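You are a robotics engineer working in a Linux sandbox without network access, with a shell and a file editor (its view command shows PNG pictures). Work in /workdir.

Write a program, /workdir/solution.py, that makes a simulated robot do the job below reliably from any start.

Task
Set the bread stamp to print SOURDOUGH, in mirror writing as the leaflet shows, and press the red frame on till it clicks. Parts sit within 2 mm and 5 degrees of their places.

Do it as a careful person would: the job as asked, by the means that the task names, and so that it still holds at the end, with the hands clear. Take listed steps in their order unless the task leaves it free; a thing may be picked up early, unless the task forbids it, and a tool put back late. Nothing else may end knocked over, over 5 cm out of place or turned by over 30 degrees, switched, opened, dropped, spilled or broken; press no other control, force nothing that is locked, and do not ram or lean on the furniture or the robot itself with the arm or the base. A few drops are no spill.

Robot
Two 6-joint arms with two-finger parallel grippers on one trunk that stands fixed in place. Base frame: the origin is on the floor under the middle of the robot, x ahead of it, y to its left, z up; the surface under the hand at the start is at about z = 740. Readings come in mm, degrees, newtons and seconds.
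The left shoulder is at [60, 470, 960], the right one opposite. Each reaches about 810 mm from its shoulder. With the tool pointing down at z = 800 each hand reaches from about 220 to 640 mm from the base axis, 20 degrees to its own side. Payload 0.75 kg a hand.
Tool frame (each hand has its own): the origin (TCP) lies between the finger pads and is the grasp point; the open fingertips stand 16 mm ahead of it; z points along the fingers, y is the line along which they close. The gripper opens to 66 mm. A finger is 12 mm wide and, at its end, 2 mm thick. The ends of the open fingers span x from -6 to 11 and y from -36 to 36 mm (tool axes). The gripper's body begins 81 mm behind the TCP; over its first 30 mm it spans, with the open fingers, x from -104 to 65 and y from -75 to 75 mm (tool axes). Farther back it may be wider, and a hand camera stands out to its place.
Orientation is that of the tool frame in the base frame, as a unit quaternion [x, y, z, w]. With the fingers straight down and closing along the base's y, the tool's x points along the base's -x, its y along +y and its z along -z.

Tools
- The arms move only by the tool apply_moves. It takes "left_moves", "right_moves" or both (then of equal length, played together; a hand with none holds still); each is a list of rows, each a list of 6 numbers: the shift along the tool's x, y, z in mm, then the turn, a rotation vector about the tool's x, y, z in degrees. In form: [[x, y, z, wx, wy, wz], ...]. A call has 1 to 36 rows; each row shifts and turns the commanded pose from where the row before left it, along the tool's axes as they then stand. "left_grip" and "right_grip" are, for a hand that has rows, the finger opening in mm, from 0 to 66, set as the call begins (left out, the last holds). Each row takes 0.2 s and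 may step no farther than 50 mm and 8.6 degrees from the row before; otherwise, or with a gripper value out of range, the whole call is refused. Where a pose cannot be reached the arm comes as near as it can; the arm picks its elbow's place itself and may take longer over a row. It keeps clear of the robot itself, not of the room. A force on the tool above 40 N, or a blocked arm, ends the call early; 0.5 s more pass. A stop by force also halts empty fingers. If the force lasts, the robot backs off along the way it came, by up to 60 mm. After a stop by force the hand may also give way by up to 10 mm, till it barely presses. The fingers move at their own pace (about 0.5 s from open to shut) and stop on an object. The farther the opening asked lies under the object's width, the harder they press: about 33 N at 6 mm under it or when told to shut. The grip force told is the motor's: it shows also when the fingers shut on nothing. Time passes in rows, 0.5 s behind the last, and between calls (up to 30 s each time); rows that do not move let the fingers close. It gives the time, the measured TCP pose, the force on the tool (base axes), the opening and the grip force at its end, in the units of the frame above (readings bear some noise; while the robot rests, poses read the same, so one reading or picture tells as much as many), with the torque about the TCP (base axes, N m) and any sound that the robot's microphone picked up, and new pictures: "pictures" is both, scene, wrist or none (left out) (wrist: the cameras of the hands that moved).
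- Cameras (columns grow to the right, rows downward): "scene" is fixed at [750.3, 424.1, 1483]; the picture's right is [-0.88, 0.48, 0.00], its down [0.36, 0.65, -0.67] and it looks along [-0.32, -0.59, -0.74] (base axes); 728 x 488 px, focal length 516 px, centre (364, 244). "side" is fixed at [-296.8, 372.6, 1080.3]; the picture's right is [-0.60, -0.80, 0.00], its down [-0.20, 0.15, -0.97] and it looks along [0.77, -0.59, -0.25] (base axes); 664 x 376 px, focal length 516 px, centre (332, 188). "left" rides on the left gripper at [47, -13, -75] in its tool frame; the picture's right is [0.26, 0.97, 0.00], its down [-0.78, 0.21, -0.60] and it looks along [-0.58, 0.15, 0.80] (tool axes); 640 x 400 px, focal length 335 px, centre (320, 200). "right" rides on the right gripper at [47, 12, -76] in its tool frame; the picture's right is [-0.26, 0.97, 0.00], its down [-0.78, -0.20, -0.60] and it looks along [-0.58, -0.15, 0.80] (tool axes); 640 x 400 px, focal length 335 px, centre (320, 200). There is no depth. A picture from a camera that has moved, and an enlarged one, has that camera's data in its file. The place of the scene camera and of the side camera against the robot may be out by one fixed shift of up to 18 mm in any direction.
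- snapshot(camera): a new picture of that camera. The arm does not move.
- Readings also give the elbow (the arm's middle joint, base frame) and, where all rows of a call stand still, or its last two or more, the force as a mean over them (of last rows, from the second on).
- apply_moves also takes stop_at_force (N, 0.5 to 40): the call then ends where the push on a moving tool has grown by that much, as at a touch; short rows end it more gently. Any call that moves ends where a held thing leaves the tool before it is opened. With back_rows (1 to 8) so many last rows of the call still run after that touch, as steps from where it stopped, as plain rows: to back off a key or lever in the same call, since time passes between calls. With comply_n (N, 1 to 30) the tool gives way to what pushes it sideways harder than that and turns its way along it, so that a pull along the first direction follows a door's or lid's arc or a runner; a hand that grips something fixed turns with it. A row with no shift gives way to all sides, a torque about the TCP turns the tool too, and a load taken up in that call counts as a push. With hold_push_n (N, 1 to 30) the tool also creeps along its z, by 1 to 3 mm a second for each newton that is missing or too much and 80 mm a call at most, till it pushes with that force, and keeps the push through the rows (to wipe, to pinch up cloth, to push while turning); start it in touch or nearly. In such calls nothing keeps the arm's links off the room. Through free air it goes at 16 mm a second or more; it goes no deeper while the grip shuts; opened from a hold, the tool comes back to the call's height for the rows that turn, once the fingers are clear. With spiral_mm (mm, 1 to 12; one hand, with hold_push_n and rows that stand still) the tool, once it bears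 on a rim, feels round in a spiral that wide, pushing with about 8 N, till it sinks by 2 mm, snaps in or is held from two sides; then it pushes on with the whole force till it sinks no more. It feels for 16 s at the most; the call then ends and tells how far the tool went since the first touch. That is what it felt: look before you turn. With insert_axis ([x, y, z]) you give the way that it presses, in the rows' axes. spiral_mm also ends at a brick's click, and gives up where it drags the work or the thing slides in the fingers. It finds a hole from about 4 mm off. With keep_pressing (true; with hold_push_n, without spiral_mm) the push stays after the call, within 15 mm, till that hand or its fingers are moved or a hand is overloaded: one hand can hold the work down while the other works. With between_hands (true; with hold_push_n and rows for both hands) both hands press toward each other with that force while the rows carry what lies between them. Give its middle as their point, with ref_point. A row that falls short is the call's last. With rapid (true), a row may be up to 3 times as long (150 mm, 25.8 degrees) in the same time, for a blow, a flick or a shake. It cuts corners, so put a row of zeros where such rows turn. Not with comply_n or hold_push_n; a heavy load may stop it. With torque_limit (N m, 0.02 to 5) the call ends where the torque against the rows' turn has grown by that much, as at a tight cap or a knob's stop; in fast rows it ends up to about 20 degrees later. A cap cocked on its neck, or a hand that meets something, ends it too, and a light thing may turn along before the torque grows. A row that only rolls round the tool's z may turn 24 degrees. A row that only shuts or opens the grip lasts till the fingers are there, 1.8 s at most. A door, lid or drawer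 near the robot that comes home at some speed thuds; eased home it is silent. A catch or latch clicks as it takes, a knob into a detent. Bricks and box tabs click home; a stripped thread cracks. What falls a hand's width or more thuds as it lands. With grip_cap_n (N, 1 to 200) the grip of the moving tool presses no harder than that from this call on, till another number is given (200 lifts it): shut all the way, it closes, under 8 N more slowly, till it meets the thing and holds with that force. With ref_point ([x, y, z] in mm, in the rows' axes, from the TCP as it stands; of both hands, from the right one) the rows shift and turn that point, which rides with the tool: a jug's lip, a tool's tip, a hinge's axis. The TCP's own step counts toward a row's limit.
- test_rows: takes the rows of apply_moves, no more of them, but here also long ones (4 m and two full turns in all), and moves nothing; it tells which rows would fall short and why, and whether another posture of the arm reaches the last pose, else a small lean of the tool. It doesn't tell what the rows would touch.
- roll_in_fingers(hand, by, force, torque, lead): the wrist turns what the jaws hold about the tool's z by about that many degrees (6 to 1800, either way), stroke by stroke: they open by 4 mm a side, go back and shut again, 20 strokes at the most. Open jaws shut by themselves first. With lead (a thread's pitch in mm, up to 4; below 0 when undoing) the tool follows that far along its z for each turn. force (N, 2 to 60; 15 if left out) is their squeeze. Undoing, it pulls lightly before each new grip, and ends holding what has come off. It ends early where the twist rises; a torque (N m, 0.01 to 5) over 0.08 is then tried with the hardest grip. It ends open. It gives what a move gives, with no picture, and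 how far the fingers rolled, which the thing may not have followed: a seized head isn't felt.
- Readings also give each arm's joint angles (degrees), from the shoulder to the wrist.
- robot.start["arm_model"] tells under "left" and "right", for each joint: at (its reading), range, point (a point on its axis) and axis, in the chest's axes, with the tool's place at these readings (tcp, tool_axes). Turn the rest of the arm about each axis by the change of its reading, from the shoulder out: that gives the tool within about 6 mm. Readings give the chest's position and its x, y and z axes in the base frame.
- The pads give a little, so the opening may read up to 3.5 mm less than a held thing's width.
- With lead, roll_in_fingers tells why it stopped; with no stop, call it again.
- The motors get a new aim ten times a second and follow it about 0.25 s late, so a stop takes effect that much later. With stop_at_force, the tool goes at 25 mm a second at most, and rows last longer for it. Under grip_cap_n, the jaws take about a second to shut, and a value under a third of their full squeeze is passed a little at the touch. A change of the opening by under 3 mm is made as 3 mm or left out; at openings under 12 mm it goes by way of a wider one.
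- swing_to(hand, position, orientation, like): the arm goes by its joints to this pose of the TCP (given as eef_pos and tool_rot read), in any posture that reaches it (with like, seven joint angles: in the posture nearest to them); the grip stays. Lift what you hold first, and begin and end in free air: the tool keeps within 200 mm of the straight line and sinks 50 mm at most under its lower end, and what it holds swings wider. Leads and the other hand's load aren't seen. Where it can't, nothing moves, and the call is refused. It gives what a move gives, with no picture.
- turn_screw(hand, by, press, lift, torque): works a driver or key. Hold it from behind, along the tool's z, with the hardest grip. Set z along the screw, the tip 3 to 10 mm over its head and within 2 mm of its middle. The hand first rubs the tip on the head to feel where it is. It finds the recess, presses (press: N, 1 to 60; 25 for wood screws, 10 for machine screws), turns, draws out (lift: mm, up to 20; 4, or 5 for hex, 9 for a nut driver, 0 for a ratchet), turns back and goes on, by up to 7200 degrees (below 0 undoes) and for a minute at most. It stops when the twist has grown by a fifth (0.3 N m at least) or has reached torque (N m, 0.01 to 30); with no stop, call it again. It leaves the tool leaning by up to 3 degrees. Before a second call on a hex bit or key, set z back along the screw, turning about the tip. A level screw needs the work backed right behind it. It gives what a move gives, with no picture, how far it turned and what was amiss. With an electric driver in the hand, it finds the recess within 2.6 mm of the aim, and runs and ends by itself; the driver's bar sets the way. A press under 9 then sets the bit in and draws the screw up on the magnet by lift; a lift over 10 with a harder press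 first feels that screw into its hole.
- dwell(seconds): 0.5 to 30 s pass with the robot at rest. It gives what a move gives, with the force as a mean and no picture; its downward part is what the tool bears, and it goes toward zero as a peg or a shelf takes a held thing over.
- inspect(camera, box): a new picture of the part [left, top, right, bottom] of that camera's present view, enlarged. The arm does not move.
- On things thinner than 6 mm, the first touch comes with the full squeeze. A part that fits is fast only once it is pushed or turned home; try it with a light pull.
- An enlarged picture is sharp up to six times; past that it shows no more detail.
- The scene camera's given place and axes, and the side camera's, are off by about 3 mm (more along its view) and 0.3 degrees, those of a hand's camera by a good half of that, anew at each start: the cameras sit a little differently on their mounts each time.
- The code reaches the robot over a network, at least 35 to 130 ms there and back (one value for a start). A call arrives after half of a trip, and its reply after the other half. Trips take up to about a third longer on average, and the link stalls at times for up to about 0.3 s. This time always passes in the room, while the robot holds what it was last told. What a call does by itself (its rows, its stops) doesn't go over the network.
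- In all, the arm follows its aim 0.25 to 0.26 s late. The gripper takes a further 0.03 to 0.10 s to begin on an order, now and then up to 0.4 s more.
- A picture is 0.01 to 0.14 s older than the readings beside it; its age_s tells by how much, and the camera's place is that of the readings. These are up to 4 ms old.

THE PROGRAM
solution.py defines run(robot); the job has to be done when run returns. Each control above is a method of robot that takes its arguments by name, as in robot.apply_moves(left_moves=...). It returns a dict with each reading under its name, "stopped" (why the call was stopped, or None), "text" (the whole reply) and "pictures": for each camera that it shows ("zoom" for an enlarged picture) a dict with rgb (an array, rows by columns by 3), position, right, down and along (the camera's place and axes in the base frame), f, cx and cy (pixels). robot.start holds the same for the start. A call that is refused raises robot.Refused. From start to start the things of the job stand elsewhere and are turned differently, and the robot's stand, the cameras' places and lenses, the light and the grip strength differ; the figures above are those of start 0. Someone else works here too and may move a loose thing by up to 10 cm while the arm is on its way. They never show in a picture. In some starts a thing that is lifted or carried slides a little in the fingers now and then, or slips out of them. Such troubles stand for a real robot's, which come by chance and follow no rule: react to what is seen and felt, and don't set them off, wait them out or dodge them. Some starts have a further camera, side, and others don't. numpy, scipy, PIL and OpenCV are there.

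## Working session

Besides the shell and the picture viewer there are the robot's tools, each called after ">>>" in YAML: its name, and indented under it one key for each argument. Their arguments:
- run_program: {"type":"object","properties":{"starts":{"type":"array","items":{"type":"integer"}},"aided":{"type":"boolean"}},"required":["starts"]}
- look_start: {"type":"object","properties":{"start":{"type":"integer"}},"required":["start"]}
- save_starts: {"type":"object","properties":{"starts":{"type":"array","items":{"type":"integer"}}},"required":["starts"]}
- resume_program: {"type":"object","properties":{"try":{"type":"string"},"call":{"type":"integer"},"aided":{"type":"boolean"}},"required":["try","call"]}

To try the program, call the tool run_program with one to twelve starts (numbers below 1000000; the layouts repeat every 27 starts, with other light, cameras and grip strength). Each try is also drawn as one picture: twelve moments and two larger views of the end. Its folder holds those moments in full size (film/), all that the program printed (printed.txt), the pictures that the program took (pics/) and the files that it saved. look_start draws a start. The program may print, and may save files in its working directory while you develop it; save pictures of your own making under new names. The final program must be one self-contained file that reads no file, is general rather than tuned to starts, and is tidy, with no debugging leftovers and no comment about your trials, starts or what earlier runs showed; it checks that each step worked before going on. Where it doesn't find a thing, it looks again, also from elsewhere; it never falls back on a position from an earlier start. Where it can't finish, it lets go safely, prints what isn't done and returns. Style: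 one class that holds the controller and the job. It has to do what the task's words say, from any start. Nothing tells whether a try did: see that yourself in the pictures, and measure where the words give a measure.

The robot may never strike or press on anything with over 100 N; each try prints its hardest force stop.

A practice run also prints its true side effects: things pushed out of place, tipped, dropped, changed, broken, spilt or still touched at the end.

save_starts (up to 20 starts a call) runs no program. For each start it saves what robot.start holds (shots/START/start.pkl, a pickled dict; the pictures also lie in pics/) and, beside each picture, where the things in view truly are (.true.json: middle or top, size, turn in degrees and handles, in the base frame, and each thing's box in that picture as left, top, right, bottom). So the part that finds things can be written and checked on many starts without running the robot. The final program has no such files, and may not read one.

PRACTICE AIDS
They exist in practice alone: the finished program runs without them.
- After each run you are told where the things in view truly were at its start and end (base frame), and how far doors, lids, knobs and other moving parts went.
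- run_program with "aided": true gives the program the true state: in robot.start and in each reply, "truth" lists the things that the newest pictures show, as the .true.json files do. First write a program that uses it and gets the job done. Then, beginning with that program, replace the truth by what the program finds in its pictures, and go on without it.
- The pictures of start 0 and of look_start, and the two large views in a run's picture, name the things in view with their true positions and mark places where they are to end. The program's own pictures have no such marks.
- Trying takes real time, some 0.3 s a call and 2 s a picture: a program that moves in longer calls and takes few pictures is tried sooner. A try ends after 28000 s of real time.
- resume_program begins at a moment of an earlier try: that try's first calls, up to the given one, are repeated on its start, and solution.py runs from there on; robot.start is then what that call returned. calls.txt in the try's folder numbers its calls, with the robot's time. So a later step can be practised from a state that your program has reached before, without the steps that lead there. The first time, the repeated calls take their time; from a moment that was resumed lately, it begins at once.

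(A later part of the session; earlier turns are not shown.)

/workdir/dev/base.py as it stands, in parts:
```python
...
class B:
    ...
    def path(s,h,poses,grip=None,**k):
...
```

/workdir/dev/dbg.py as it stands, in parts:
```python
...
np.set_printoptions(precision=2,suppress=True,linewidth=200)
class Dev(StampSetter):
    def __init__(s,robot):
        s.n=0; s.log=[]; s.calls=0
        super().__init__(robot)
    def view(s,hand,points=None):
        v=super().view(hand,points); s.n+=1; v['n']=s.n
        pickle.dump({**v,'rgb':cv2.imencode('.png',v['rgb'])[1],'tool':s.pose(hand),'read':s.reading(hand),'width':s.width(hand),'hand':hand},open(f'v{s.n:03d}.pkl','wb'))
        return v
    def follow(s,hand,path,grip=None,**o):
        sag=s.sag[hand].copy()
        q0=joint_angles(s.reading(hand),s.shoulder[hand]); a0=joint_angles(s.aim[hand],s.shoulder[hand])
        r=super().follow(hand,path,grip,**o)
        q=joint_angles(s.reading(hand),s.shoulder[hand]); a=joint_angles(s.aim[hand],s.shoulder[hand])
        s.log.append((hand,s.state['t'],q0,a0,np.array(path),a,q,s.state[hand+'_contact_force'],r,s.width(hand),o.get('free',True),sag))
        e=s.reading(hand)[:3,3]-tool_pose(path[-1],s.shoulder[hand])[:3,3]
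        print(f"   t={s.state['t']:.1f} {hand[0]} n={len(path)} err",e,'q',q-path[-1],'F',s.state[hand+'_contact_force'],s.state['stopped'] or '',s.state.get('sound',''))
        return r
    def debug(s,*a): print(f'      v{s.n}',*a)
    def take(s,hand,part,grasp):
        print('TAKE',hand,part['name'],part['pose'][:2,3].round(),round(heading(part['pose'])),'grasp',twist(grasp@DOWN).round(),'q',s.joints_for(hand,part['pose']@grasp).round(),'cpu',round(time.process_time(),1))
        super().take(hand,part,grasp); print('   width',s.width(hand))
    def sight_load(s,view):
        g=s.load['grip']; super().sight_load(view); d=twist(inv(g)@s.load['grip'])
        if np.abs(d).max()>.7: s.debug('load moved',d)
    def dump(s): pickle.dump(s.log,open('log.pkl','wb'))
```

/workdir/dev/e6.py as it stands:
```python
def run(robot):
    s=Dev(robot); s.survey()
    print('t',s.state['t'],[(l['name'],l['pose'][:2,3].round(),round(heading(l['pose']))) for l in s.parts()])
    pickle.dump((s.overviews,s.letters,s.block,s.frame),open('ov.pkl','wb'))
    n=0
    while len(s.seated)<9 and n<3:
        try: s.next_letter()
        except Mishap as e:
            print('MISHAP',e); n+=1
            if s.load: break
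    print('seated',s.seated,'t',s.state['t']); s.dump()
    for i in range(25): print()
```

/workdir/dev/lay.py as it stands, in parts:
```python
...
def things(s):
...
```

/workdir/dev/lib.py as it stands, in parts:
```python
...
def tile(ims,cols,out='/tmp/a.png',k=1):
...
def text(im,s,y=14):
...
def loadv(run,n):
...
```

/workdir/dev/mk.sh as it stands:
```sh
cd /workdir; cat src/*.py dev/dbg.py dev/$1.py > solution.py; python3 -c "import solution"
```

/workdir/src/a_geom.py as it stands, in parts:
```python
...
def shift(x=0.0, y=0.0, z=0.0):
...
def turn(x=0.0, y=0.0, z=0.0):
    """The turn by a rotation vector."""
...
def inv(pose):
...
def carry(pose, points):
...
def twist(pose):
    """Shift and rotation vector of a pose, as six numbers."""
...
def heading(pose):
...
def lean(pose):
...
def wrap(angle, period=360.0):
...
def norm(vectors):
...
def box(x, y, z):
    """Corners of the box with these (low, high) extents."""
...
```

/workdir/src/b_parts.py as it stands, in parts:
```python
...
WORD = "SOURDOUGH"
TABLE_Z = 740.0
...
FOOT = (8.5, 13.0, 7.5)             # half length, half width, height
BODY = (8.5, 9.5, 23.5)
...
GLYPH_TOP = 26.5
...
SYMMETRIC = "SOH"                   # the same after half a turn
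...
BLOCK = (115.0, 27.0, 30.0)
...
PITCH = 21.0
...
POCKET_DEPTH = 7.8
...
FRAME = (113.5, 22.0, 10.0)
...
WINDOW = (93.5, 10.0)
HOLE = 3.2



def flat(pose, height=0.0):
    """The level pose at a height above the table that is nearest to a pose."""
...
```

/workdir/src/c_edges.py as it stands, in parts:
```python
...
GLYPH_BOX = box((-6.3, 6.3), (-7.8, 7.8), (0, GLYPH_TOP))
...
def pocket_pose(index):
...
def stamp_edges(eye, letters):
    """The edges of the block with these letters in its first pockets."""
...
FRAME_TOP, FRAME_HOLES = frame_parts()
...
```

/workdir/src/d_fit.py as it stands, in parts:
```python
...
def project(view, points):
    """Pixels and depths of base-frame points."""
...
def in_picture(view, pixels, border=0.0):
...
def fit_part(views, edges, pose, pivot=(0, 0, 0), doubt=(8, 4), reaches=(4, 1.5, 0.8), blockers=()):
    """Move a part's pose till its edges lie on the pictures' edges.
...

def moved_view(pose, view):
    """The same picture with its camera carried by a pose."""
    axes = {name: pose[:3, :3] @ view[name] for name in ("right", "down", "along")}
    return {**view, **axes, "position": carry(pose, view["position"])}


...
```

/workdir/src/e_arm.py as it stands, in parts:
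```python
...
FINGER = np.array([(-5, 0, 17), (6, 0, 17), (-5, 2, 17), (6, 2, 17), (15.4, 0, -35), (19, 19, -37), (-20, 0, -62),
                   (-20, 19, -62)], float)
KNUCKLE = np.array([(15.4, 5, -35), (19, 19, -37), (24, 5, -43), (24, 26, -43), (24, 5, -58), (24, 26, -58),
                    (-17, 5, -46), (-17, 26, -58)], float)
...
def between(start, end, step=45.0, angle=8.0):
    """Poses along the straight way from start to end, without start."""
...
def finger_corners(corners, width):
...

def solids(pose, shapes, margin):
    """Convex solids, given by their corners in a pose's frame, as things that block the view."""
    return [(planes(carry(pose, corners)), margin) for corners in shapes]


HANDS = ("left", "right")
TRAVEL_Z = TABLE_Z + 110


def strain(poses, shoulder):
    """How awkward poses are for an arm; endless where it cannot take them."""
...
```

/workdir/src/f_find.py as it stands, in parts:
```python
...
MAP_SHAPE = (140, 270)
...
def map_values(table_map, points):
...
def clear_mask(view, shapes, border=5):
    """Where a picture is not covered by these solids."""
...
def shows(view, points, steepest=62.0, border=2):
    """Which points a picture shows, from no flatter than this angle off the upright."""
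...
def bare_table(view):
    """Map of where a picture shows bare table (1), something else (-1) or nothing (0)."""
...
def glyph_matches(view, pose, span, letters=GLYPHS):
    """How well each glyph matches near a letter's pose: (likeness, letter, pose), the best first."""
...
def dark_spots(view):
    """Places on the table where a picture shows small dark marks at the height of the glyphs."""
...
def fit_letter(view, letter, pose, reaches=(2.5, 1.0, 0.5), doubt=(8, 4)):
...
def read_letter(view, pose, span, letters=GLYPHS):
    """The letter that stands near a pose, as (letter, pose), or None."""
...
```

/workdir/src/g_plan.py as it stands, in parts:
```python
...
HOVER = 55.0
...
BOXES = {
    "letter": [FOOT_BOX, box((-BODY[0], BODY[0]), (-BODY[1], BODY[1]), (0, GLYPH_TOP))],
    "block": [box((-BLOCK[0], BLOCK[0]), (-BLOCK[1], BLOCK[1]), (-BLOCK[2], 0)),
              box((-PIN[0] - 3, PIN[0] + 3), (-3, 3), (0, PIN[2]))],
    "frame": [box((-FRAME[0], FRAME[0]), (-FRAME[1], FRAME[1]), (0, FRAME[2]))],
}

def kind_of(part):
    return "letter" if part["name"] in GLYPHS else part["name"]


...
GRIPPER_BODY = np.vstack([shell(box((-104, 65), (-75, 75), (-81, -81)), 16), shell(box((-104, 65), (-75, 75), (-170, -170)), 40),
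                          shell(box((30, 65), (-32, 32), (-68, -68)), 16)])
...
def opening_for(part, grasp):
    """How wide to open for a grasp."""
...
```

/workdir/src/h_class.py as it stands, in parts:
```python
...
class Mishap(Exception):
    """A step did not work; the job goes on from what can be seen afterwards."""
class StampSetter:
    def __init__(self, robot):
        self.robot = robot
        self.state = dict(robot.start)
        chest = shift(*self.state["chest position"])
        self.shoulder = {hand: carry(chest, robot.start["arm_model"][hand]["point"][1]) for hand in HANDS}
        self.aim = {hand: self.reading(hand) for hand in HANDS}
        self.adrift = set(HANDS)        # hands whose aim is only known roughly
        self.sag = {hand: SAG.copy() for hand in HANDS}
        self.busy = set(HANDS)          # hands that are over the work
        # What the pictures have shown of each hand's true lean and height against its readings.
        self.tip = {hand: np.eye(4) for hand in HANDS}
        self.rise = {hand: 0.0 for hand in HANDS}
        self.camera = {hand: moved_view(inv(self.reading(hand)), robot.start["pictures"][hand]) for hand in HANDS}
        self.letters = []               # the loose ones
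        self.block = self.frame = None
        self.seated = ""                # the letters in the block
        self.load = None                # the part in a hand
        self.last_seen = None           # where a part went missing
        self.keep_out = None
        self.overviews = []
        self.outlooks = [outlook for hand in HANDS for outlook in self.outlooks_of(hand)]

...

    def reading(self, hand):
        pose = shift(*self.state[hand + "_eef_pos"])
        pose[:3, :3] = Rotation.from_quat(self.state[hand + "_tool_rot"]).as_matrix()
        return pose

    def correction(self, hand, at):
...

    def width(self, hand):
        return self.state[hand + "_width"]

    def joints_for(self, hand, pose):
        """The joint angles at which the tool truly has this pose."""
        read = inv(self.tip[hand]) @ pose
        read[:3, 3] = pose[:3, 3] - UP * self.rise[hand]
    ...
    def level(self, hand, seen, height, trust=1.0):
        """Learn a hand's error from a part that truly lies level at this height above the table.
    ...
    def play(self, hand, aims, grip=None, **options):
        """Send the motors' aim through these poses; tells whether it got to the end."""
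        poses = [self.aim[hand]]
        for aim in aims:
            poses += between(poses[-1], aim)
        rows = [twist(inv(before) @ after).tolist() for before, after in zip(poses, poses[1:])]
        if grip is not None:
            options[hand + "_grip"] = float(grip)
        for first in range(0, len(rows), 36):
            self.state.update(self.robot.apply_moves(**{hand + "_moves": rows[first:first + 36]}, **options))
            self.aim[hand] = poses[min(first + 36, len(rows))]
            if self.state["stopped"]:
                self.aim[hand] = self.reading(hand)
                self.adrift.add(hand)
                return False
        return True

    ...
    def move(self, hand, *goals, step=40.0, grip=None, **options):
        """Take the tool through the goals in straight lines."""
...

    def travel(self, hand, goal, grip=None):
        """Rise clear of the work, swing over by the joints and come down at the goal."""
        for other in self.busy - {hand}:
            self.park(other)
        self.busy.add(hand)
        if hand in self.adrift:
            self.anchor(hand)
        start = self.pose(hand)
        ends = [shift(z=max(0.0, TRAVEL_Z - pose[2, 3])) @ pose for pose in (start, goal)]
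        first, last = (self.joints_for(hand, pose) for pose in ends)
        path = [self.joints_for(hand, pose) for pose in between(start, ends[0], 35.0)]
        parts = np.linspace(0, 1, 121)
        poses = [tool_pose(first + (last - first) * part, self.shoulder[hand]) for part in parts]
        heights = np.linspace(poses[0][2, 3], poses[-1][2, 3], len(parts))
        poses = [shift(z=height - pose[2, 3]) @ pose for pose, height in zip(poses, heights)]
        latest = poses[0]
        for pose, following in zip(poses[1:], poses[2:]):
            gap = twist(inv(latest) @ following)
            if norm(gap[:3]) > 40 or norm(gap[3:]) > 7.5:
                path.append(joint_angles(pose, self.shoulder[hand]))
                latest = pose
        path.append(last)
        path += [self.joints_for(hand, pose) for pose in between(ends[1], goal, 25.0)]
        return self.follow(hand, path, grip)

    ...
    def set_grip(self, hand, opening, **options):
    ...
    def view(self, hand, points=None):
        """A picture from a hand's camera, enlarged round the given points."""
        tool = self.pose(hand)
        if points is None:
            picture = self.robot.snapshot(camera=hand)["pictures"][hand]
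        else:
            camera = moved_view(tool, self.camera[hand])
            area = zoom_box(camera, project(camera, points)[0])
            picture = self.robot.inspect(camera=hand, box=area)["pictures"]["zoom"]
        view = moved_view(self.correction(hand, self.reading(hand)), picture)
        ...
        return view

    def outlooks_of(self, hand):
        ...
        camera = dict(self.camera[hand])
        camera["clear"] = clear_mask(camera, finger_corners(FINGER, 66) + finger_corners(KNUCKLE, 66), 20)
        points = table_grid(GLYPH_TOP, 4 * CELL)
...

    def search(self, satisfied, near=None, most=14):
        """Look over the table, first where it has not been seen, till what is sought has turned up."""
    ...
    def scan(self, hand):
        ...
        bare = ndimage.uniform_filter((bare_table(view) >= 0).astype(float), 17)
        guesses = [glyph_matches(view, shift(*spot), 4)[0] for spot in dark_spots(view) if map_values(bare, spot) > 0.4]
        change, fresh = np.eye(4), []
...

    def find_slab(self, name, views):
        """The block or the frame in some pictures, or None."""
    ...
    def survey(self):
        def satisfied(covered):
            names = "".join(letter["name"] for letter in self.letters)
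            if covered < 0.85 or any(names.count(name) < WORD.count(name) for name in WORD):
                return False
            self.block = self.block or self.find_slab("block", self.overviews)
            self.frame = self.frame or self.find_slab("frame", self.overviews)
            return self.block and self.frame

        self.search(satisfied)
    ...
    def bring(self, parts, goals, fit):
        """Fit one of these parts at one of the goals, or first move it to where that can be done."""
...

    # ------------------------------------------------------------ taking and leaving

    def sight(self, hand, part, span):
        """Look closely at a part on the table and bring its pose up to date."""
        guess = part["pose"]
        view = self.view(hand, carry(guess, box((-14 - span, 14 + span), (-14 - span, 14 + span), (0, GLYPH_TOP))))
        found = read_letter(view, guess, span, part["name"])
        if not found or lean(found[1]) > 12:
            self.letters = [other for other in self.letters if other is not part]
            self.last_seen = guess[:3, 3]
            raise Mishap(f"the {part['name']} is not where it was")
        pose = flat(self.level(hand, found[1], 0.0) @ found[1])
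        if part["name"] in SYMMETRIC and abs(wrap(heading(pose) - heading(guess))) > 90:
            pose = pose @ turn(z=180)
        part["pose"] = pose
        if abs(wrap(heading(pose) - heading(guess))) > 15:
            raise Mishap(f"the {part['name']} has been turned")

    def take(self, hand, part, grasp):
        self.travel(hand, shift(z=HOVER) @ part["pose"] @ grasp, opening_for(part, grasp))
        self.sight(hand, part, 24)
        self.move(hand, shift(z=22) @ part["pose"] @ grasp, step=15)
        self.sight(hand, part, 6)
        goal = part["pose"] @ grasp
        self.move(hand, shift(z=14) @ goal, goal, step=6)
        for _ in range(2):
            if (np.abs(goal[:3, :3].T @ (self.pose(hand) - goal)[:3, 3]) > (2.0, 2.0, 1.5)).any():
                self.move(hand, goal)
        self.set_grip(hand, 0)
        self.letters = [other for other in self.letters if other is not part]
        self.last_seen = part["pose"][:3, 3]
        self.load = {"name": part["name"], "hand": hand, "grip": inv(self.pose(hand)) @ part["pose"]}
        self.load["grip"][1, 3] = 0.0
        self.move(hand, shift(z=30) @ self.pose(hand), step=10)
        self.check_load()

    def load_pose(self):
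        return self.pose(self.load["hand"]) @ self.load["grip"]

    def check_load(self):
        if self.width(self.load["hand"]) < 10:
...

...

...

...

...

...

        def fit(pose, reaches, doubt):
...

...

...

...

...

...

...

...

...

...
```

View /tmp/a.png

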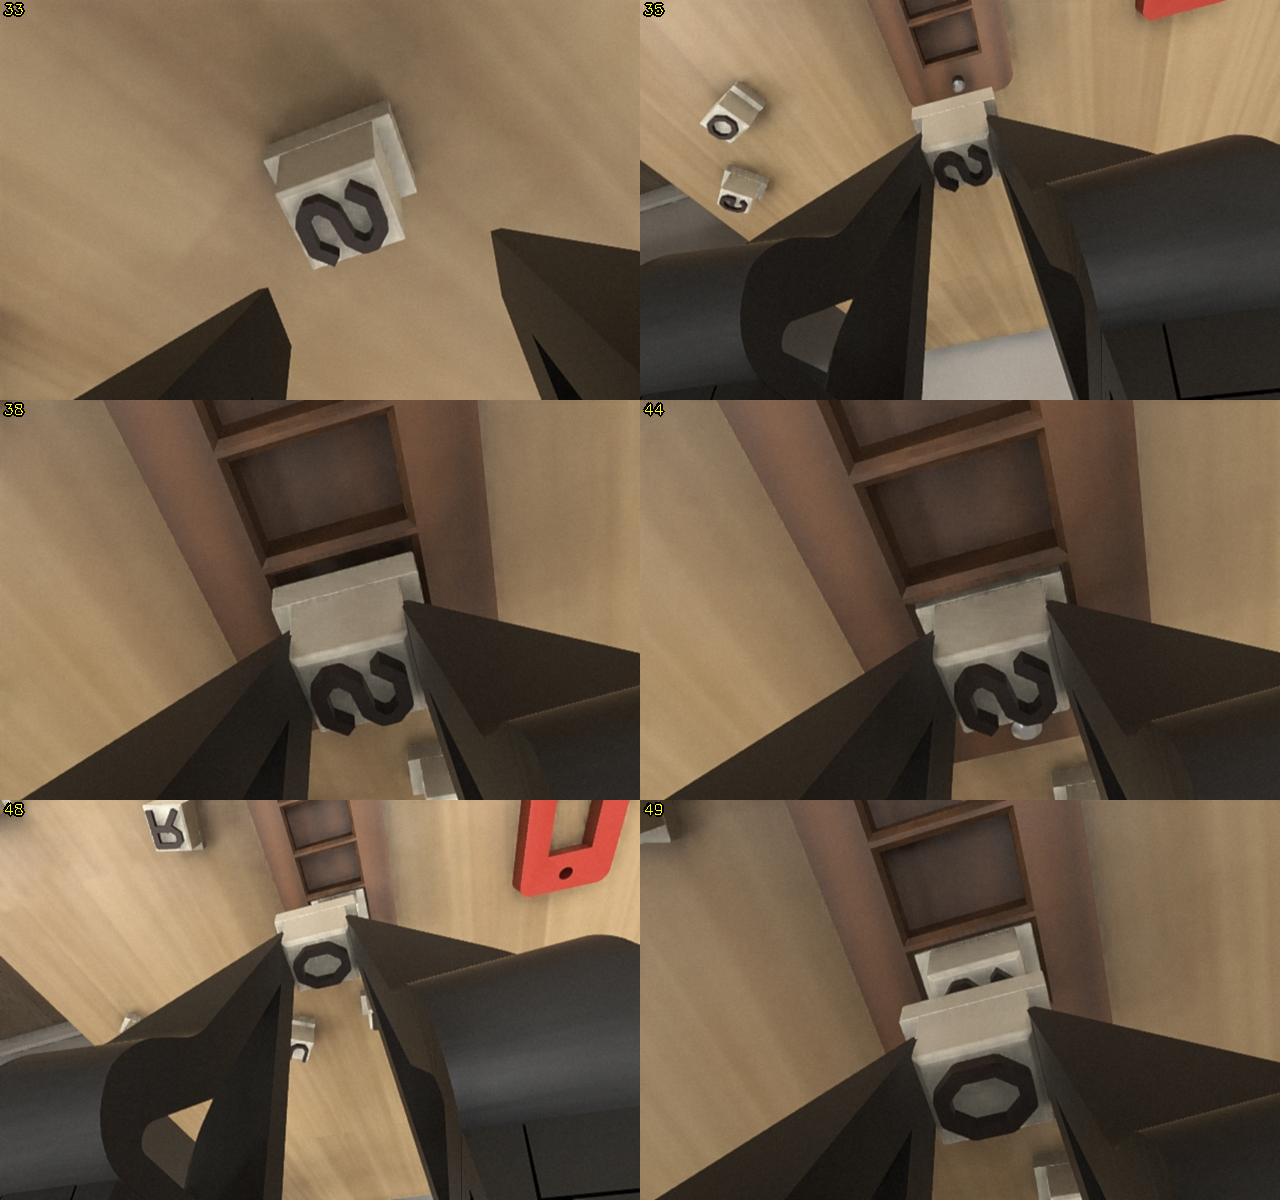

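```bash
cd /workdir && cat > /tmp/a.py <<'E'
exec(open('/workdir/dev/lib.py').read())
np.set_printoptions(precision=6)
d=pickle.load(open('shots/0/start.pkl','rb'))
print(d['left_eef_pos'],d['left_tool_rot'],{k:v for k,v in d['pictures']['left'].items() if k!='rgb'})
v=loadv('013_start0',38); print({k:x for k,x in v.items() if k not in('rgb','clear','fingers')})
E
python3 /tmp/a.py; cut -c1-600 runs/013_start8/printed.txt | grep -v "^   t=" | head -20; ls runs/013_start8; python3 - <<'E'
import sys; sys.path.insert(0,'/workdir/dev')
from lay import things
print([(t['name'][7],t['centre'][:2],t['yaw']) for t in things(8) if t['name'].startswith('letter')])
E
```

```text
[350.0, 43.4, 1014.4] [0.003, 1.0, 0.01, -0.007] {'position': array([ 302.5,   29.3, 1091.3]), 'right': array([-0.2492,  0.9682,  0.0235]), 'down': array([0.7844, 0.1875, 0.5911]), 'along': array([ 0.5679,  0.1658, -0.8062]), 'f': 334.9, 'cx': 320.0, 'cy': 200.0, 'age_s': 0.016}
{'position': array([ 486.697401, -144.061858,  869.136662]), 'right': array([ 0.957724, -0.282201,  0.055915]), 'down': array([-0.23459 , -0.653289,  0.719808]), 'along': array([-0.166636, -0.702552, -0.691843]), 'f': 585.1, 'cx': 356.7, 'cy': 349.3, 'age_s': 0.034, 'n': 38, 'tool': array([[   0.030105,    0.999529,    0.005926,  472.5     ],
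       [   0.983709,   -0.028576,   -0.177482, -203.4     ],
       [  -0.177229,    0.011172,   -0.984106,  801.710267],
       [   0.      ,    0.      ,    0.      ,    1.      ]]), 'read': array([[   0.025186,    0.99935 ,   -0.025784,  472.5     ],
       [   0.990617,   -0.028416,   -0.133682, -203.4     ],
       [  -0.134328,   -0.022175,   -0.990689,  802.1     ],
       [   0.      ,    0.      ,    0.      ,    1.      ]]), 'width': 17.8, 'hand': 'right'}
t 106.9 [('D', array([ 408., -325.]), -137), ('E', array([ 485., -301.]), -100), ('U', array([ 559., -394.]), -161), ('H', array([369., -52.]), 74), ('Y', array([340., -88.]), -90), ('G', array([ 421., -144.]), -147), ('R', array([594.,  92.]), -31), ('O', array([597.,  22.]), -101), ('O', array([311.,  68.]), 114), ('S', array([301.,  14.]), 81)]
Traceback (most recent call last):
  File "solution.py", line 1275, in run
    try: s.next_letter()
         ~~~~~~~~~~~~~^^
  File "solution.py", line 1239, in next_letter
    goal = self.block["pose"] @ pocket_pose(len(self.seated))
           ~~~~~~~~~~^^^^^^^^
TypeError: 'NoneType' object is not subscriptable
calls.txt
film
film.png
ov.pkl
pics
printed.txt
solution.py
v001.pkl
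v002.pkl
v003.pkl
v004.pkl
v005.pkl
v006.pkl
v007.pkl
v008.pkl
v009.pkl
v010.pkl
v011.pkl
v012.pkl
v013.pkl
v014.pkl
v015.pkl
v016.pkl
v017.pkl
v018.pkl
v019.pkl
v020.pkl
v021.pkl
v022.pkl
v023.pkl
v024.pkl
v025.pkl
v026.pkl
v027.pkl
v028.pkl
v029.pkl
v030.pkl
v031.pkl
v032.pkl
v033.pkl
v034.pkl
v035.pkl
v036.pkl
v037.pkl
v038.pkl
v039.pkl
v040.pkl
v041.pkl
v042.pkl
v043.pkl
v044.pkl
v045.pkl
v046.pkl
v047.pkl
v048.pkl
[('s', [292.0, 10.0], 77.0), ('o', [583.0, 17.0], -104.0), ('u', [549.0, -396.0], -156.0), ('r', [584.0, 85.0], -34.0), ('d', [406.0, -319.0], -133.0), ('o', [306.0, 64.0], -70.0), ('u', [369.0, -147.0], 63.0), ('g', [415.0, -155.0], -143.0), ('h', [353.0, -67.0], -101.0), ('y', [327.0, -105.0], -85.0), ('e', [482.0, -285.0], -98.0)]
```

```bash
cd /workdir && cat > /tmp/a.py <<'E'
exec(open('/workdir/dev/lib.py').read())
ov,letters,b,f=pickle.load(open('runs/013_start8/ov.pkl','rb'))
ims=[]
for v in ov:
    im=v['rgb'].copy()
    p=project(v,np.array([369,-147,765.]))[0]
    bare = ndimage.uniform_filter((bare_table(v) >= 0).astype(float), 17)
    out=[]
    for spot in dark_spots(v):
        if norm(spot[:2]-(369,-147))<45:
            m=glyph_matches(v,shift(*spot),4)[0]; out.append((spot[:2],round(float(map_values(bare,spot)),2),round(float(m[0]),2),m[1]))
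    print(v['n'],p,out)
    if in_picture(v,p):
        cv2.circle(im,tuple(p.astype(int).tolist()),30,(0,255,0),1); ims.append(text(im,str(v['n'])))
tile(ims[:4],2)
E
python3 /tmp/a.py
```

```text
1 [336.6  132.49] [(array([ 338., -126.]), 0.85, 0.52, 'Y'), (array([ 370., -162.]), 0.89, 0.45, 'Y')]
5 [669.88 -55.34] []
8 [421.86 122.66] [(array([ 370., -142.]), 0.93, 0.6, 'U')]
16 [167.51 420.39] []
20 [560.3  107.62] [(array([ 354., -130.]), 0.96, 0.49, 'Y')]
24 [ 285.74 -521.92] []
26 [529.54 363.81] []
30 [665.36 328.07] []
33 [459.54 203.84] [(array([ 370., -166.]), 0.91, 0.47, 'Y')]
36 [792.56 272.  ] []
38 [400.02 333.71] [(array([ 362., -106.]), 0.89, 0.53, 'H'), (array([ 382., -138.]), 0.87, 0.57, 'U')]
42 [420.41 465.66] []
43 [267.53 524.35] []
46 [608.41 -36.79] []
```

View /tmp/a.png

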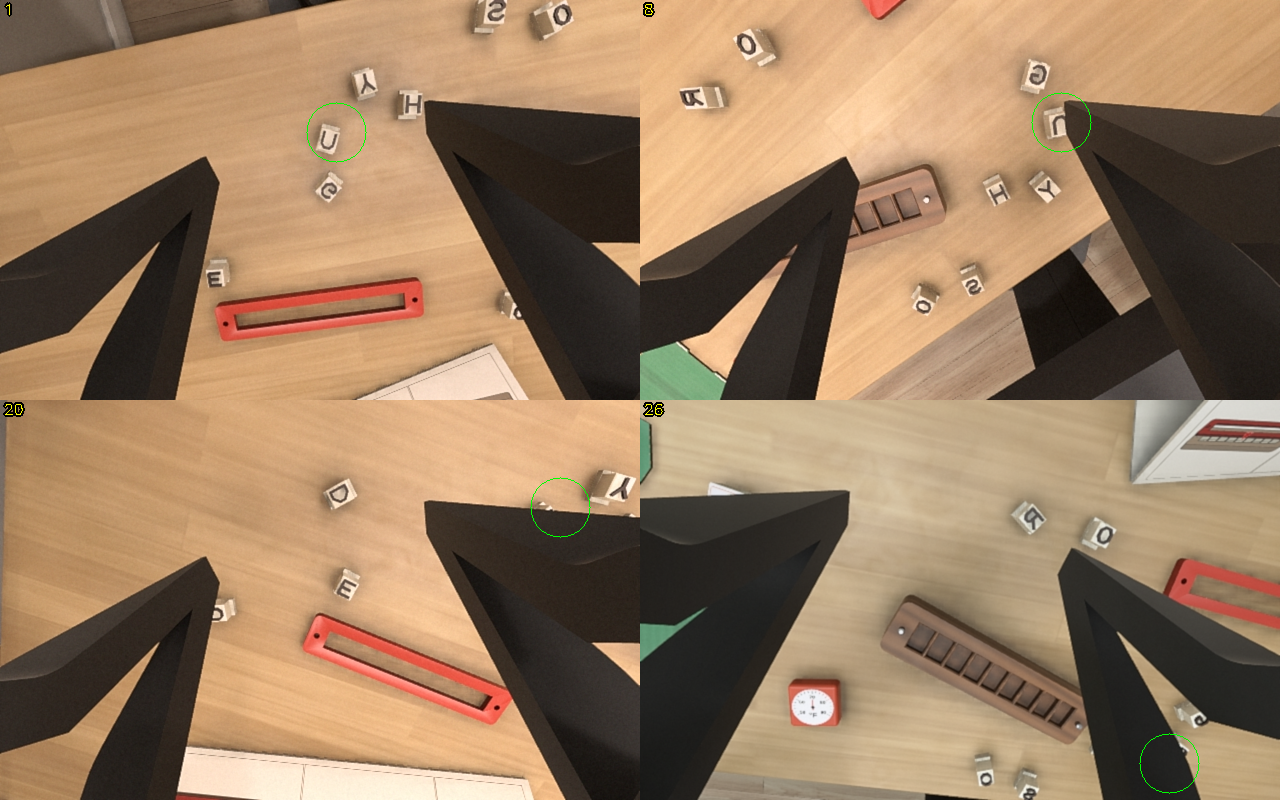

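```bash
cd /workdir && cat > /tmp/a.py <<'E'
exec(open('/workdir/dev/lib.py').read())
sys.path.insert(0,'dev'); from lay import things
for run,s in (('013_start8',8),('013_start0',0),('012_start22',22)):
  ov=pickle.load(open(f'runs/{run}/ov.pkl','rb'))[0]
  T=[(t['name'][7].upper(),np.array(t['centre'][:2])) for t in things(s) if t['name'].startswith('letter')]
  for span in (4,7,9):
    good=[];bad=[];t0=time.time()
    for v in ov:
        bare = ndimage.uniform_filter((bare_table(v) >= 0).astype(float), 17)
        for spot in dark_spots(v):
            if map_values(bare,spot)<=.4: continue
            m=glyph_matches(v,shift(*spot),span)[0]
            ok=any(n==m[1] and norm(p-m[2][:2,3])<25 for n,p in T)
            (good if ok else bad).append(round(float(m[0]),2))
    good=np.array(good)
    print(run,span,'good>0.68',(good>.68).sum(),'low',sorted(good[good<=.68].tolist()),'bad',sorted(bad)[-5:],len(bad),'t',round((time.time()-t0)/len(ov),2))
E
python3 /tmp/a.py
```

```text
013_start8 4 good>0.68 36 low [0.52, 0.57, 0.6] bad [0.6, 0.6, 0.64, 0.65, 0.68] 169 t 0.37
013_start8 7 good>0.68 40 low [0.6] bad [0.62, 0.63, 0.64, 0.65, 0.68] 167 t 0.53
013_start8 9 good>0.68 40 low [0.53, 0.6] bad [0.62, 0.64, 0.64, 0.65, 0.68] 166 t 0.6
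013_start0 4 good>0.68 22 low [] bad [0.58, 0.6, 0.6, 0.6, 0.62] 101 t 0.32
013_start0 7 good>0.68 22 low [] bad [0.6, 0.6, 0.61, 0.61, 0.64] 101 t 0.41
013_start0 9 good>0.68 23 low [] bad [0.6, 0.61, 0.62, 0.64, 0.64] 100 t 0.47
012_start22 4 good>0.68 18 low [0.49] bad [0.58, 0.58, 0.58, 0.6, 0.6] 79 t 0.34
012_start22 7 good>0.68 18 low [0.49] bad [0.59, 0.59, 0.6, 0.6, 0.61] 79 t 0.37
012_start22 9 good>0.68 18 low [0.49] bad [0.59, 0.59, 0.6, 0.6, 0.62] 79 t 0.43
```

```bash
cd /workdir && python3 - <<'E'
import re
def sub(path, old, new, count=1):
    s=open(path).read(); assert old in s, (path, old); open(path,'w').write(s.replace(old,new,count))
p='src/h_class.py'
sub(p,'''        self.state = dict(robot.start)
        chest''','''        self.note(robot.start)
        chest''')
sub(p,'''    def reading(self, hand):
        pose = shift(*self.state[hand + "_eef_pos"])
        pose[:3, :3] = Rotation.from_quat(self.state[hand + "_tool_rot"]).as_matrix()
        return pose
''','''    def note(self, reply):
        self.state = reply
        self.reading = {hand: shift(*reply[hand + "_eef_pos"]) for hand in HANDS}
        for hand, pose in self.reading.items():
            pose[:3, :3] = Rotation.from_quat(reply[hand + "_tool_rot"]).as_matrix()
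''')
s=open(p).read()
s=s.replace('self.reading(hand)','self.reading[hand]').replace('self.state.update(self.robot','self.note(self.robot')
open(p,'w').write(s)
sub(p,'''for before, after in zip(poses, poses[1:])]
        if grip''','''for before, after in zip(poses, poses[1:])]
        if grip''')
sub(p,'''            poses += between(poses[-1], aim)
        rows''','''            poses += between(poses[-1], aim)
        poses += poses[-1:] * SETTLING_ROWS
        rows''')
sub(p,'''        view = moved_view(self.correction(hand, self.reading[hand]), picture)
        shapes = finger_corners(FINGER, self.width(hand)) + finger_corners(KNUCKLE, self.width(hand))
        view["fingers"] = solids(tool, shapes, 1.5)
        view["clear"] = clear_mask(view, [carry(tool, corners) for corners in shapes])
        return view
''','''        self.reading[hand] = camera_pose(picture) @ inv(camera_pose(self.camera[hand]))
        view = moved_view(self.correction(hand, self.reading[hand]), picture)
        view["fingers"] = solids(self.pose(hand), finger_shapes(self.width(hand)), 1.5)
        view["clear"] = clear_mask(view, [carry(self.pose(hand), corners) for corners in self.in_view(hand)])
        return view

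    def in_view(self, hand):
        """The fingers and what they hold, as solids in the tool frame."""
        held = SHAPES[kind_of(self.load)] if self.holds(hand) else []
        return finger_shapes(self.width(hand)) + [carry(self.load["grip"], corners) for corners in held]

    def vantage(self, hand, above, points):
        """The pose near a given one from which a hand sees most of some points."""
        camera = {**self.camera[hand], "clear": clear_mask(self.camera[hand], self.in_view(hand), 12)}
        offsets = np.array(list(itertools.product(range(-100, 101, 20), range(-100, 101, 20), (0, 30, 60))))
        poses = np.array([shift(*offset) @ above for offset in offsets])
        costs = strain(poses, self.shoulder[hand]) / 4 + norm(offsets) / 500
        costs -= [shows(moved_view(pose, camera), points, 55, 15).mean() for pose in poses]
        return next((pose for pose in poses[np.argsort(costs)] if self.headroom(hand, pose) > 15), above)
''')
sub(p,'''        tool = self.pose(hand)
        if points is None:''','''        if points is None:''')
sub(p,'camera = moved_view(tool, self.camera[hand])','camera = moved_view(self.pose(hand), self.camera[hand])')
sub(p,'clear_mask(camera, finger_corners(FINGER, 66) + finger_corners(KNUCKLE, 66), 20)','clear_mask(camera, finger_shapes(66), 20)')
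sub(p,'glyph_matches(view, shift(*spot), 4)[0] for spot','glyph_matches(view, shift(*spot), 8)[0] for spot')
sub(p,'''    def width(self, hand):
        return self.state[hand + "_width"]
''','''    def width(self, hand):
        return self.state[hand + "_width"]

    def holds(self, hand):
        return self.load is not None and self.load["hand"] == hand
''')
sub(p,'''        poses = [shift(z=height - pose[2, 3]) @ pose for pose, height in zip(poses, heights)]
''','''        poses = [shift(z=height - pose[2, 3]) @ pose for pose, height in zip(poses, heights)]
        lifts = ndimage.maximum_filter1d([np.clip(20 - self.headroom(hand, pose), 0, 80) for pose in poses], 15)
        poses = [shift(z=lift) @ pose for pose, lift in zip(poses, lifts)]
''')
sub(p,'''    def travel(self, hand, goal, grip=None):''','''    def headroom(self, hand, tool):
        """How far the hand and its load pass over the work and the things round it."""
        points = [GRIPPER_BODY, np.array([[0, 0, 17]])]
        if self.holds(hand):
            points.append(carry(self.load["grip"], BOXES[kind_of(self.load)][0]))
        points = carry(tool, np.vstack(points))
        return (points[:, 2] - np.maximum(map_values(self.keep_out, points), TABLE_Z + STAMP_HEIGHT)).min()

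    def travel(self, hand, goal, grip=None):''')
sub(p,'self.keep_out = None','self.keep_out = np.full(MAP_SHAPE, TABLE_Z)')

sub('src/e_arm.py','''def solids(''','''def finger_shapes(width):
    return finger_corners(FINGER, width) + finger_corners(KNUCKLE, width)


def solids(''')
sub('src/e_arm.py','TRAVEL_Z = TABLE_Z + 110\n','TRAVEL_Z = TABLE_Z + 110\nSETTLING_ROWS = 2\n')
sub('src/d_fit.py','''

def moved_view(''','''
def camera_pose(view):
    pose = shift(*view["position"])
    pose[:3, :3] = Rotation.from_matrix(np.c_[view["right"], view["down"], view["along"]]).as_matrix()
    return pose


def moved_view(''')
sub('src/d_fit.py','''
def camera_pose(''','''
def evidence(fit):
    return (fit[2][:, 10] - 0.45).sum()


def locate_slab(view, edges, guess, pivot, blockers=()):
    """The pose of the block or the frame from a rough guess, or None. Since they look much the same
    all along, the fit has to beat those that lie whole pockets farther on."""
    starts = [guess @ shift(y=across) for across in (0, -14, 14)]
    best = max((fit_part([view], edges, start, pivot, (12, 4), (11, 4, 1.5, 0.8), blockers) for start in starts),
               key=evidence)
    fits = [fit_part([view], edges, best[0] @ shift(k * PITCH), pivot, (4, 1), (4, 1.5, 0.8), blockers)
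            for k in range(-3, 4)]
    second, best = sorted(fits, key=evidence)[-2:]
    DEBUG("pitch", [round(evidence(fit)) for fit in fits], round(best[1], 2))
    return best[0] if best[1] > 0.5 and evidence(best) > max(10, evidence(second) + 5) else None


def camera_pose(''')
sub('src/b_parts.py','''HOLE = 3.2

''','''HOLE = 3.2
STAMP_HEIGHT = BLOCK[2] - POCKET_DEPTH + GLYPH_TOP
''')
sub('src/g_plan.py','''

def kind_of(''','''SHAPES = {                          # what a carried part hides
    "letter": BOXES["letter"],
    "frame": [box(*(extent[::side] for extent in bar), (0, FRAME[2])) * (side, side, 1) for side in (-1, 1)
              for bar in [((-FRAME[0], FRAME[0]), (WINDOW[1], FRAME[1])), ((WINDOW[0], FRAME[0]), (-FRAME[1], FRAME[1]))]],
}


def kind_of(''')
sub('src/g_plan.py','box(*(extent[::side] for extent in bar), (0, FRAME[2]))','box(*bar, (0, FRAME[2]))')

s=open(p).read()
i=s.index('    # ------------------------------------------------------------ taking and leaving')
s=s[:i]+'''    # ------------------------------------------------------------ taking and leaving

    def forget(self, part):
        self.letters = [other for other in self.letters if other is not part]
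        self.frame = None if part is self.frame else self.frame
        self.last_seen = part["pose"][:3, 3]

    def sight(self, hand, part, rough):
        """Look closely at a part on the table and bring its pose up to date."""
        guess, name = part["pose"], part["name"]
        if name == "frame":
            view, pivot = self.view(hand), carry(inv(guess), self.pose(hand)[:3, 3]) * (1, 0, 0)
            pose, score, _ = fit_part([view], frame_edges, guess, pivot, (3, 1), (4, 1.5, 0.8))
            pose = locate_slab(view, frame_edges, guess, pivot) if rough or score < 0.5 else pose
        else:
            span = 24 if rough else 6
            view = self.view(hand, carry(guess, box((-14 - span, 14 + span), (-14 - span, 14 + span), (0, GLYPH_TOP))))
            pose = (read_letter(view, guess, span, name) or (None, None))[1]
        if pose is None or lean(pose) > 12:
            self.forget(part)
            raise Mishap(f"the {name} is not where it was")
        pose = flat(self.level(hand, pose, 0.0) @ pose)
        if name in SYMMETRIC and abs(wrap(heading(pose) - heading(guess))) > 90:
            pose = pose @ turn(z=180)
        part["pose"] = pose
        if abs(wrap(heading(pose) - heading(guess))) > 15:
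            raise Mishap(f"the {name} has been turned")

    def take(self, hand, part, grasp):
        above = shift(z=HOVER) @ part["pose"] @ grasp
        if part is self.frame:
            above = self.vantage(hand, above, carry(part["pose"], FRAME_TOP[:, :3]))
        self.travel(hand, above, opening_for(part, grasp))
        self.sight(hand, part, True)
        self.move(hand, shift(z=HOVER - 10) @ part["pose"] @ grasp, shift(z=22) @ part["pose"] @ grasp, step=15)
        self.sight(hand, part, False)
        goal = part["pose"] @ grasp
        self.move(hand, shift(z=14) @ goal, goal, step=6)
        for _ in range(2):
            if (np.abs(goal[:3, :3].T @ (self.pose(hand) - goal)[:3, 3]) > (2.0, 2.0, 1.5)).any():
                self.move(hand, goal)
        self.set_grip(hand, 0)
        self.forget(part)
        self.load = {"name": part["name"], "hand": hand, "grip": inv(self.pose(hand)) @ part["pose"]}
        self.load["grip"][1, 3] = 0.0
        self.move(hand, shift(z=30) @ self.pose(hand), step=10)
        self.check_load()

    def load_pose(self):
        return self.pose(self.load["hand"]) @ self.load["grip"]

    def check_load(self):
        if self.width(self.load["hand"]) < 10:
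            name, self.load = self.load["name"], None
            raise Mishap(f"the {name} is not in the fingers")

    def sight_load(self, view):
        """Bring up to date how the carried part sits in the fingers."""
        guess, name = self.load_pose(), self.load["name"]
        if name == "frame":
            pivot = inv(self.load["grip"])[:3, 3] * (1, 0, 0)
            pose, score, _ = fit_part([view], frame_edges, guess, pivot, (4, 3), (5, 2, 0.8))
            self.debug("frame in hand", round(score, 2))
        else:
            pose, score = fit_letter(view, name, guess)
            if score < 0.65 and (found := read_letter(view, guess, 9, name)):
                pose, score = found[1] @ turn(z=180 * (name in SYMMETRIC and found[1][:3, 0] @ guess[:3, 0] < 0)), 1.0
        if score < 0.5:
            raise Mishap(f"the {name} cannot be made out in the fingers")
        self.load["grip"] = inv(self.pose(self.load["hand"])) @ pose

    def let_go(self, hand):
        """Take the push off, open, and draw the fingers up and away."""
        self.move(hand, self.pose(hand), free=False)
        self.set_grip(hand, self.width(hand) + 14)
        self.load = None
        self.move(hand, shift(z=HOVER) @ self.pose(hand), step=12)

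    def put_down(self, hand, place):
        part = {"name": self.load["name"], "pose": place}
        self.travel(hand, shift(z=35) @ place @ inv(self.load["grip"]))
        self.check_load()
        self.sight_load(self.view(hand, None if part["name"] == "frame" else carry(self.load_pose(), GLYPH_BOX * 2)))
        goal = place @ inv(self.load["grip"])
        self.move(hand, shift(z=10) @ goal, step=12)
        self.move(hand, shift(z=-6) @ goal, step=4, free=False)
        self.let_go(hand)
        if part["name"] == "frame":
            self.frame = part
        else:
            self.letters.append(part)

    # ------------------------------------------------------------ putting the stamp together

    def sight_block(self, hand, view, along, rough):
        """Bring the block's pose up to date from a close picture of it round a place along its length."""
        blockers = solids(self.load_pose(), SHAPES[kind_of(self.load)], 1.5) if self.load else []

        def edges(eye):
            return stamp_edges(eye, self.seated)

        if rough:
            pose = locate_slab(view, edges, self.block["pose"], (along, 0, 0), blockers)
        else:
            pose, score, samples = fit_part([view], edges, self.block["pose"], (along, 0, 0), (3, 1), (3.5, 1.2, 0.6), blockers)
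            self.debug("block", round(score, 2), len(samples))
            pose = pose if score > 0.5 and len(samples) > 30 else None
        if pose is None:
            raise Mishap("the block is not where it was")
        self.block["pose"] = flat(self.level(hand, pose, BLOCK[2]) @ pose, BLOCK[2])

    def insert(self, hand, goal):
        """Lower the carried part to its seat on the block, looking and correcting on the way."""
        seat = inv(self.block["pose"]) @ goal
        is_frame = self.load["name"] == "frame"
        entry = BODY[2] - POCKET_DEPTH if is_frame else POCKET_DEPTH
        half_x, half_y = WINDOW if is_frame else FOOT[:2]
        corners = box((-half_x, half_x), (-half_y, half_y), (0,))

        def tool_at(height):
            return self.block["pose"] @ shift(z=height) @ seat @ inv(self.load["grip"])

        def look(rough=False):
            """How high the part's corners are over the seat, and how far the worst lies beside it."""
            self.check_load()
            around = np.vstack([carry(self.load_pose(), GLYPH_BOX * 1.4),
                                carry(self.block["pose"] @ seat, box((-35, 35), (-30, 30), (8, 8)))])
            view = self.view(hand, None if rough or is_frame else around)
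            self.sight_load(view)
            self.sight_block(hand, view, seat[0, 3], rough)
            off = carry(inv(self.block["pose"] @ seat) @ self.load_pose(), corners) - corners
            self.debug("off", twist(inv(self.block["pose"] @ seat) @ self.load_pose()))
            return off[:, 2].mean(), np.abs(off[:, :2]).max()

        landmarks = carry(self.block["pose"], box(seat[0, 3] + np.arange(-10, 51, 10), (-25, 0, 25), (0, 10)))
        self.travel(hand, self.vantage(hand, tool_at(entry + 55), landmarks))
        look(rough=True)
        self.move(hand, tool_at(entry + 50), tool_at(entry + 26), step=15)
        look()
        self.move(hand, tool_at(entry + 6), step=6)
        for _ in range(16):
            height, miss = look()
            if height < 1.8:
                return
            if height > entry + 11:
                break
            if height < entry - 2:
                self.move(hand, tool_at(-3), step=2.5, free=False)
            elif miss < 1.0 and height > entry + 0.8:
                self.move(hand, tool_at(entry - 4), step=2.5, free=False)
            else:
                self.move(hand, tool_at(entry + 3), step=6, free=height > entry + 0.8)
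        raise Mishap(f"the {self.load['name']} would not go into its place")

    def set_letter(self, hand, goal):
        self.insert(hand, goal)
        self.let_go(hand)
        self.seated += WORD[len(self.seated)]

    def next_letter(self):
        name = WORD[len(self.seated)]

        def loose():
            return [letter for letter in self.letters if letter["name"] == name]

        if not loose() and not self.search(lambda covered: loose(), self.last_seen):
            raise Mishap(f"no {name} can be found")
        goal = self.block["pose"] @ pocket_pose(len(self.seated))
        self.bring(loose(), [goal, goal @ turn(z=180)][:1 + (name in SYMMETRIC)], self.set_letter)
'''
open(p,'w').write(s)
sub(p,'''            if covered < 0.85 or any(names.count(name) < WORD.count(name) for name in WORD):
                return False
            self.block = self.block or self.find_slab("block", self.overviews)
            self.frame = self.frame or self.find_slab("frame", self.overviews)
            return self.block and self.frame
''','''            if covered < 0.85:
                return False
            self.block = self.block or self.find_slab("block", self.overviews)
            self.frame = self.frame or self.find_slab("frame", self.overviews)
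            return self.block and self.frame and all(names.count(name) >= WORD.count(name) for name in WORD)
''')
s=open('dev/dbg.py').read()
s=s.replace('s.reading(hand)','s.reading[hand]')
s=s.replace("        v=super().view(hand,points); s.n+=1","        r0=s.reading[hand]; v=super().view(hand,points); d=twist(inv(r0)@s.reading[hand])\n        if norm(d[:3])>.45: print('      crept',d)\n        s.n+=1")
s=s.replace("class Dev(","def DEBUG(*a): print('      ',*a)\nclass Dev(")
s=s.replace("s.state.get('sound','')","{k:v for k,v in s.state.items() if 'sound' in k or 'heard' in k} or ''")
s=s.replace("'hand':hand}","'hand':hand,'load':s.load,'block':s.block,'seated':s.seated}")
open('dev/dbg.py','w').write(s)
open('dev/lib.py','a').write("\ndef DEBUG(*a): print('      ',*a)\n")
E
sed -i 's/for i in range(25): print()/print("\\n"*40)/' dev/e6.py; sh dev/mk.sh e6
```

```text
(no output)
```

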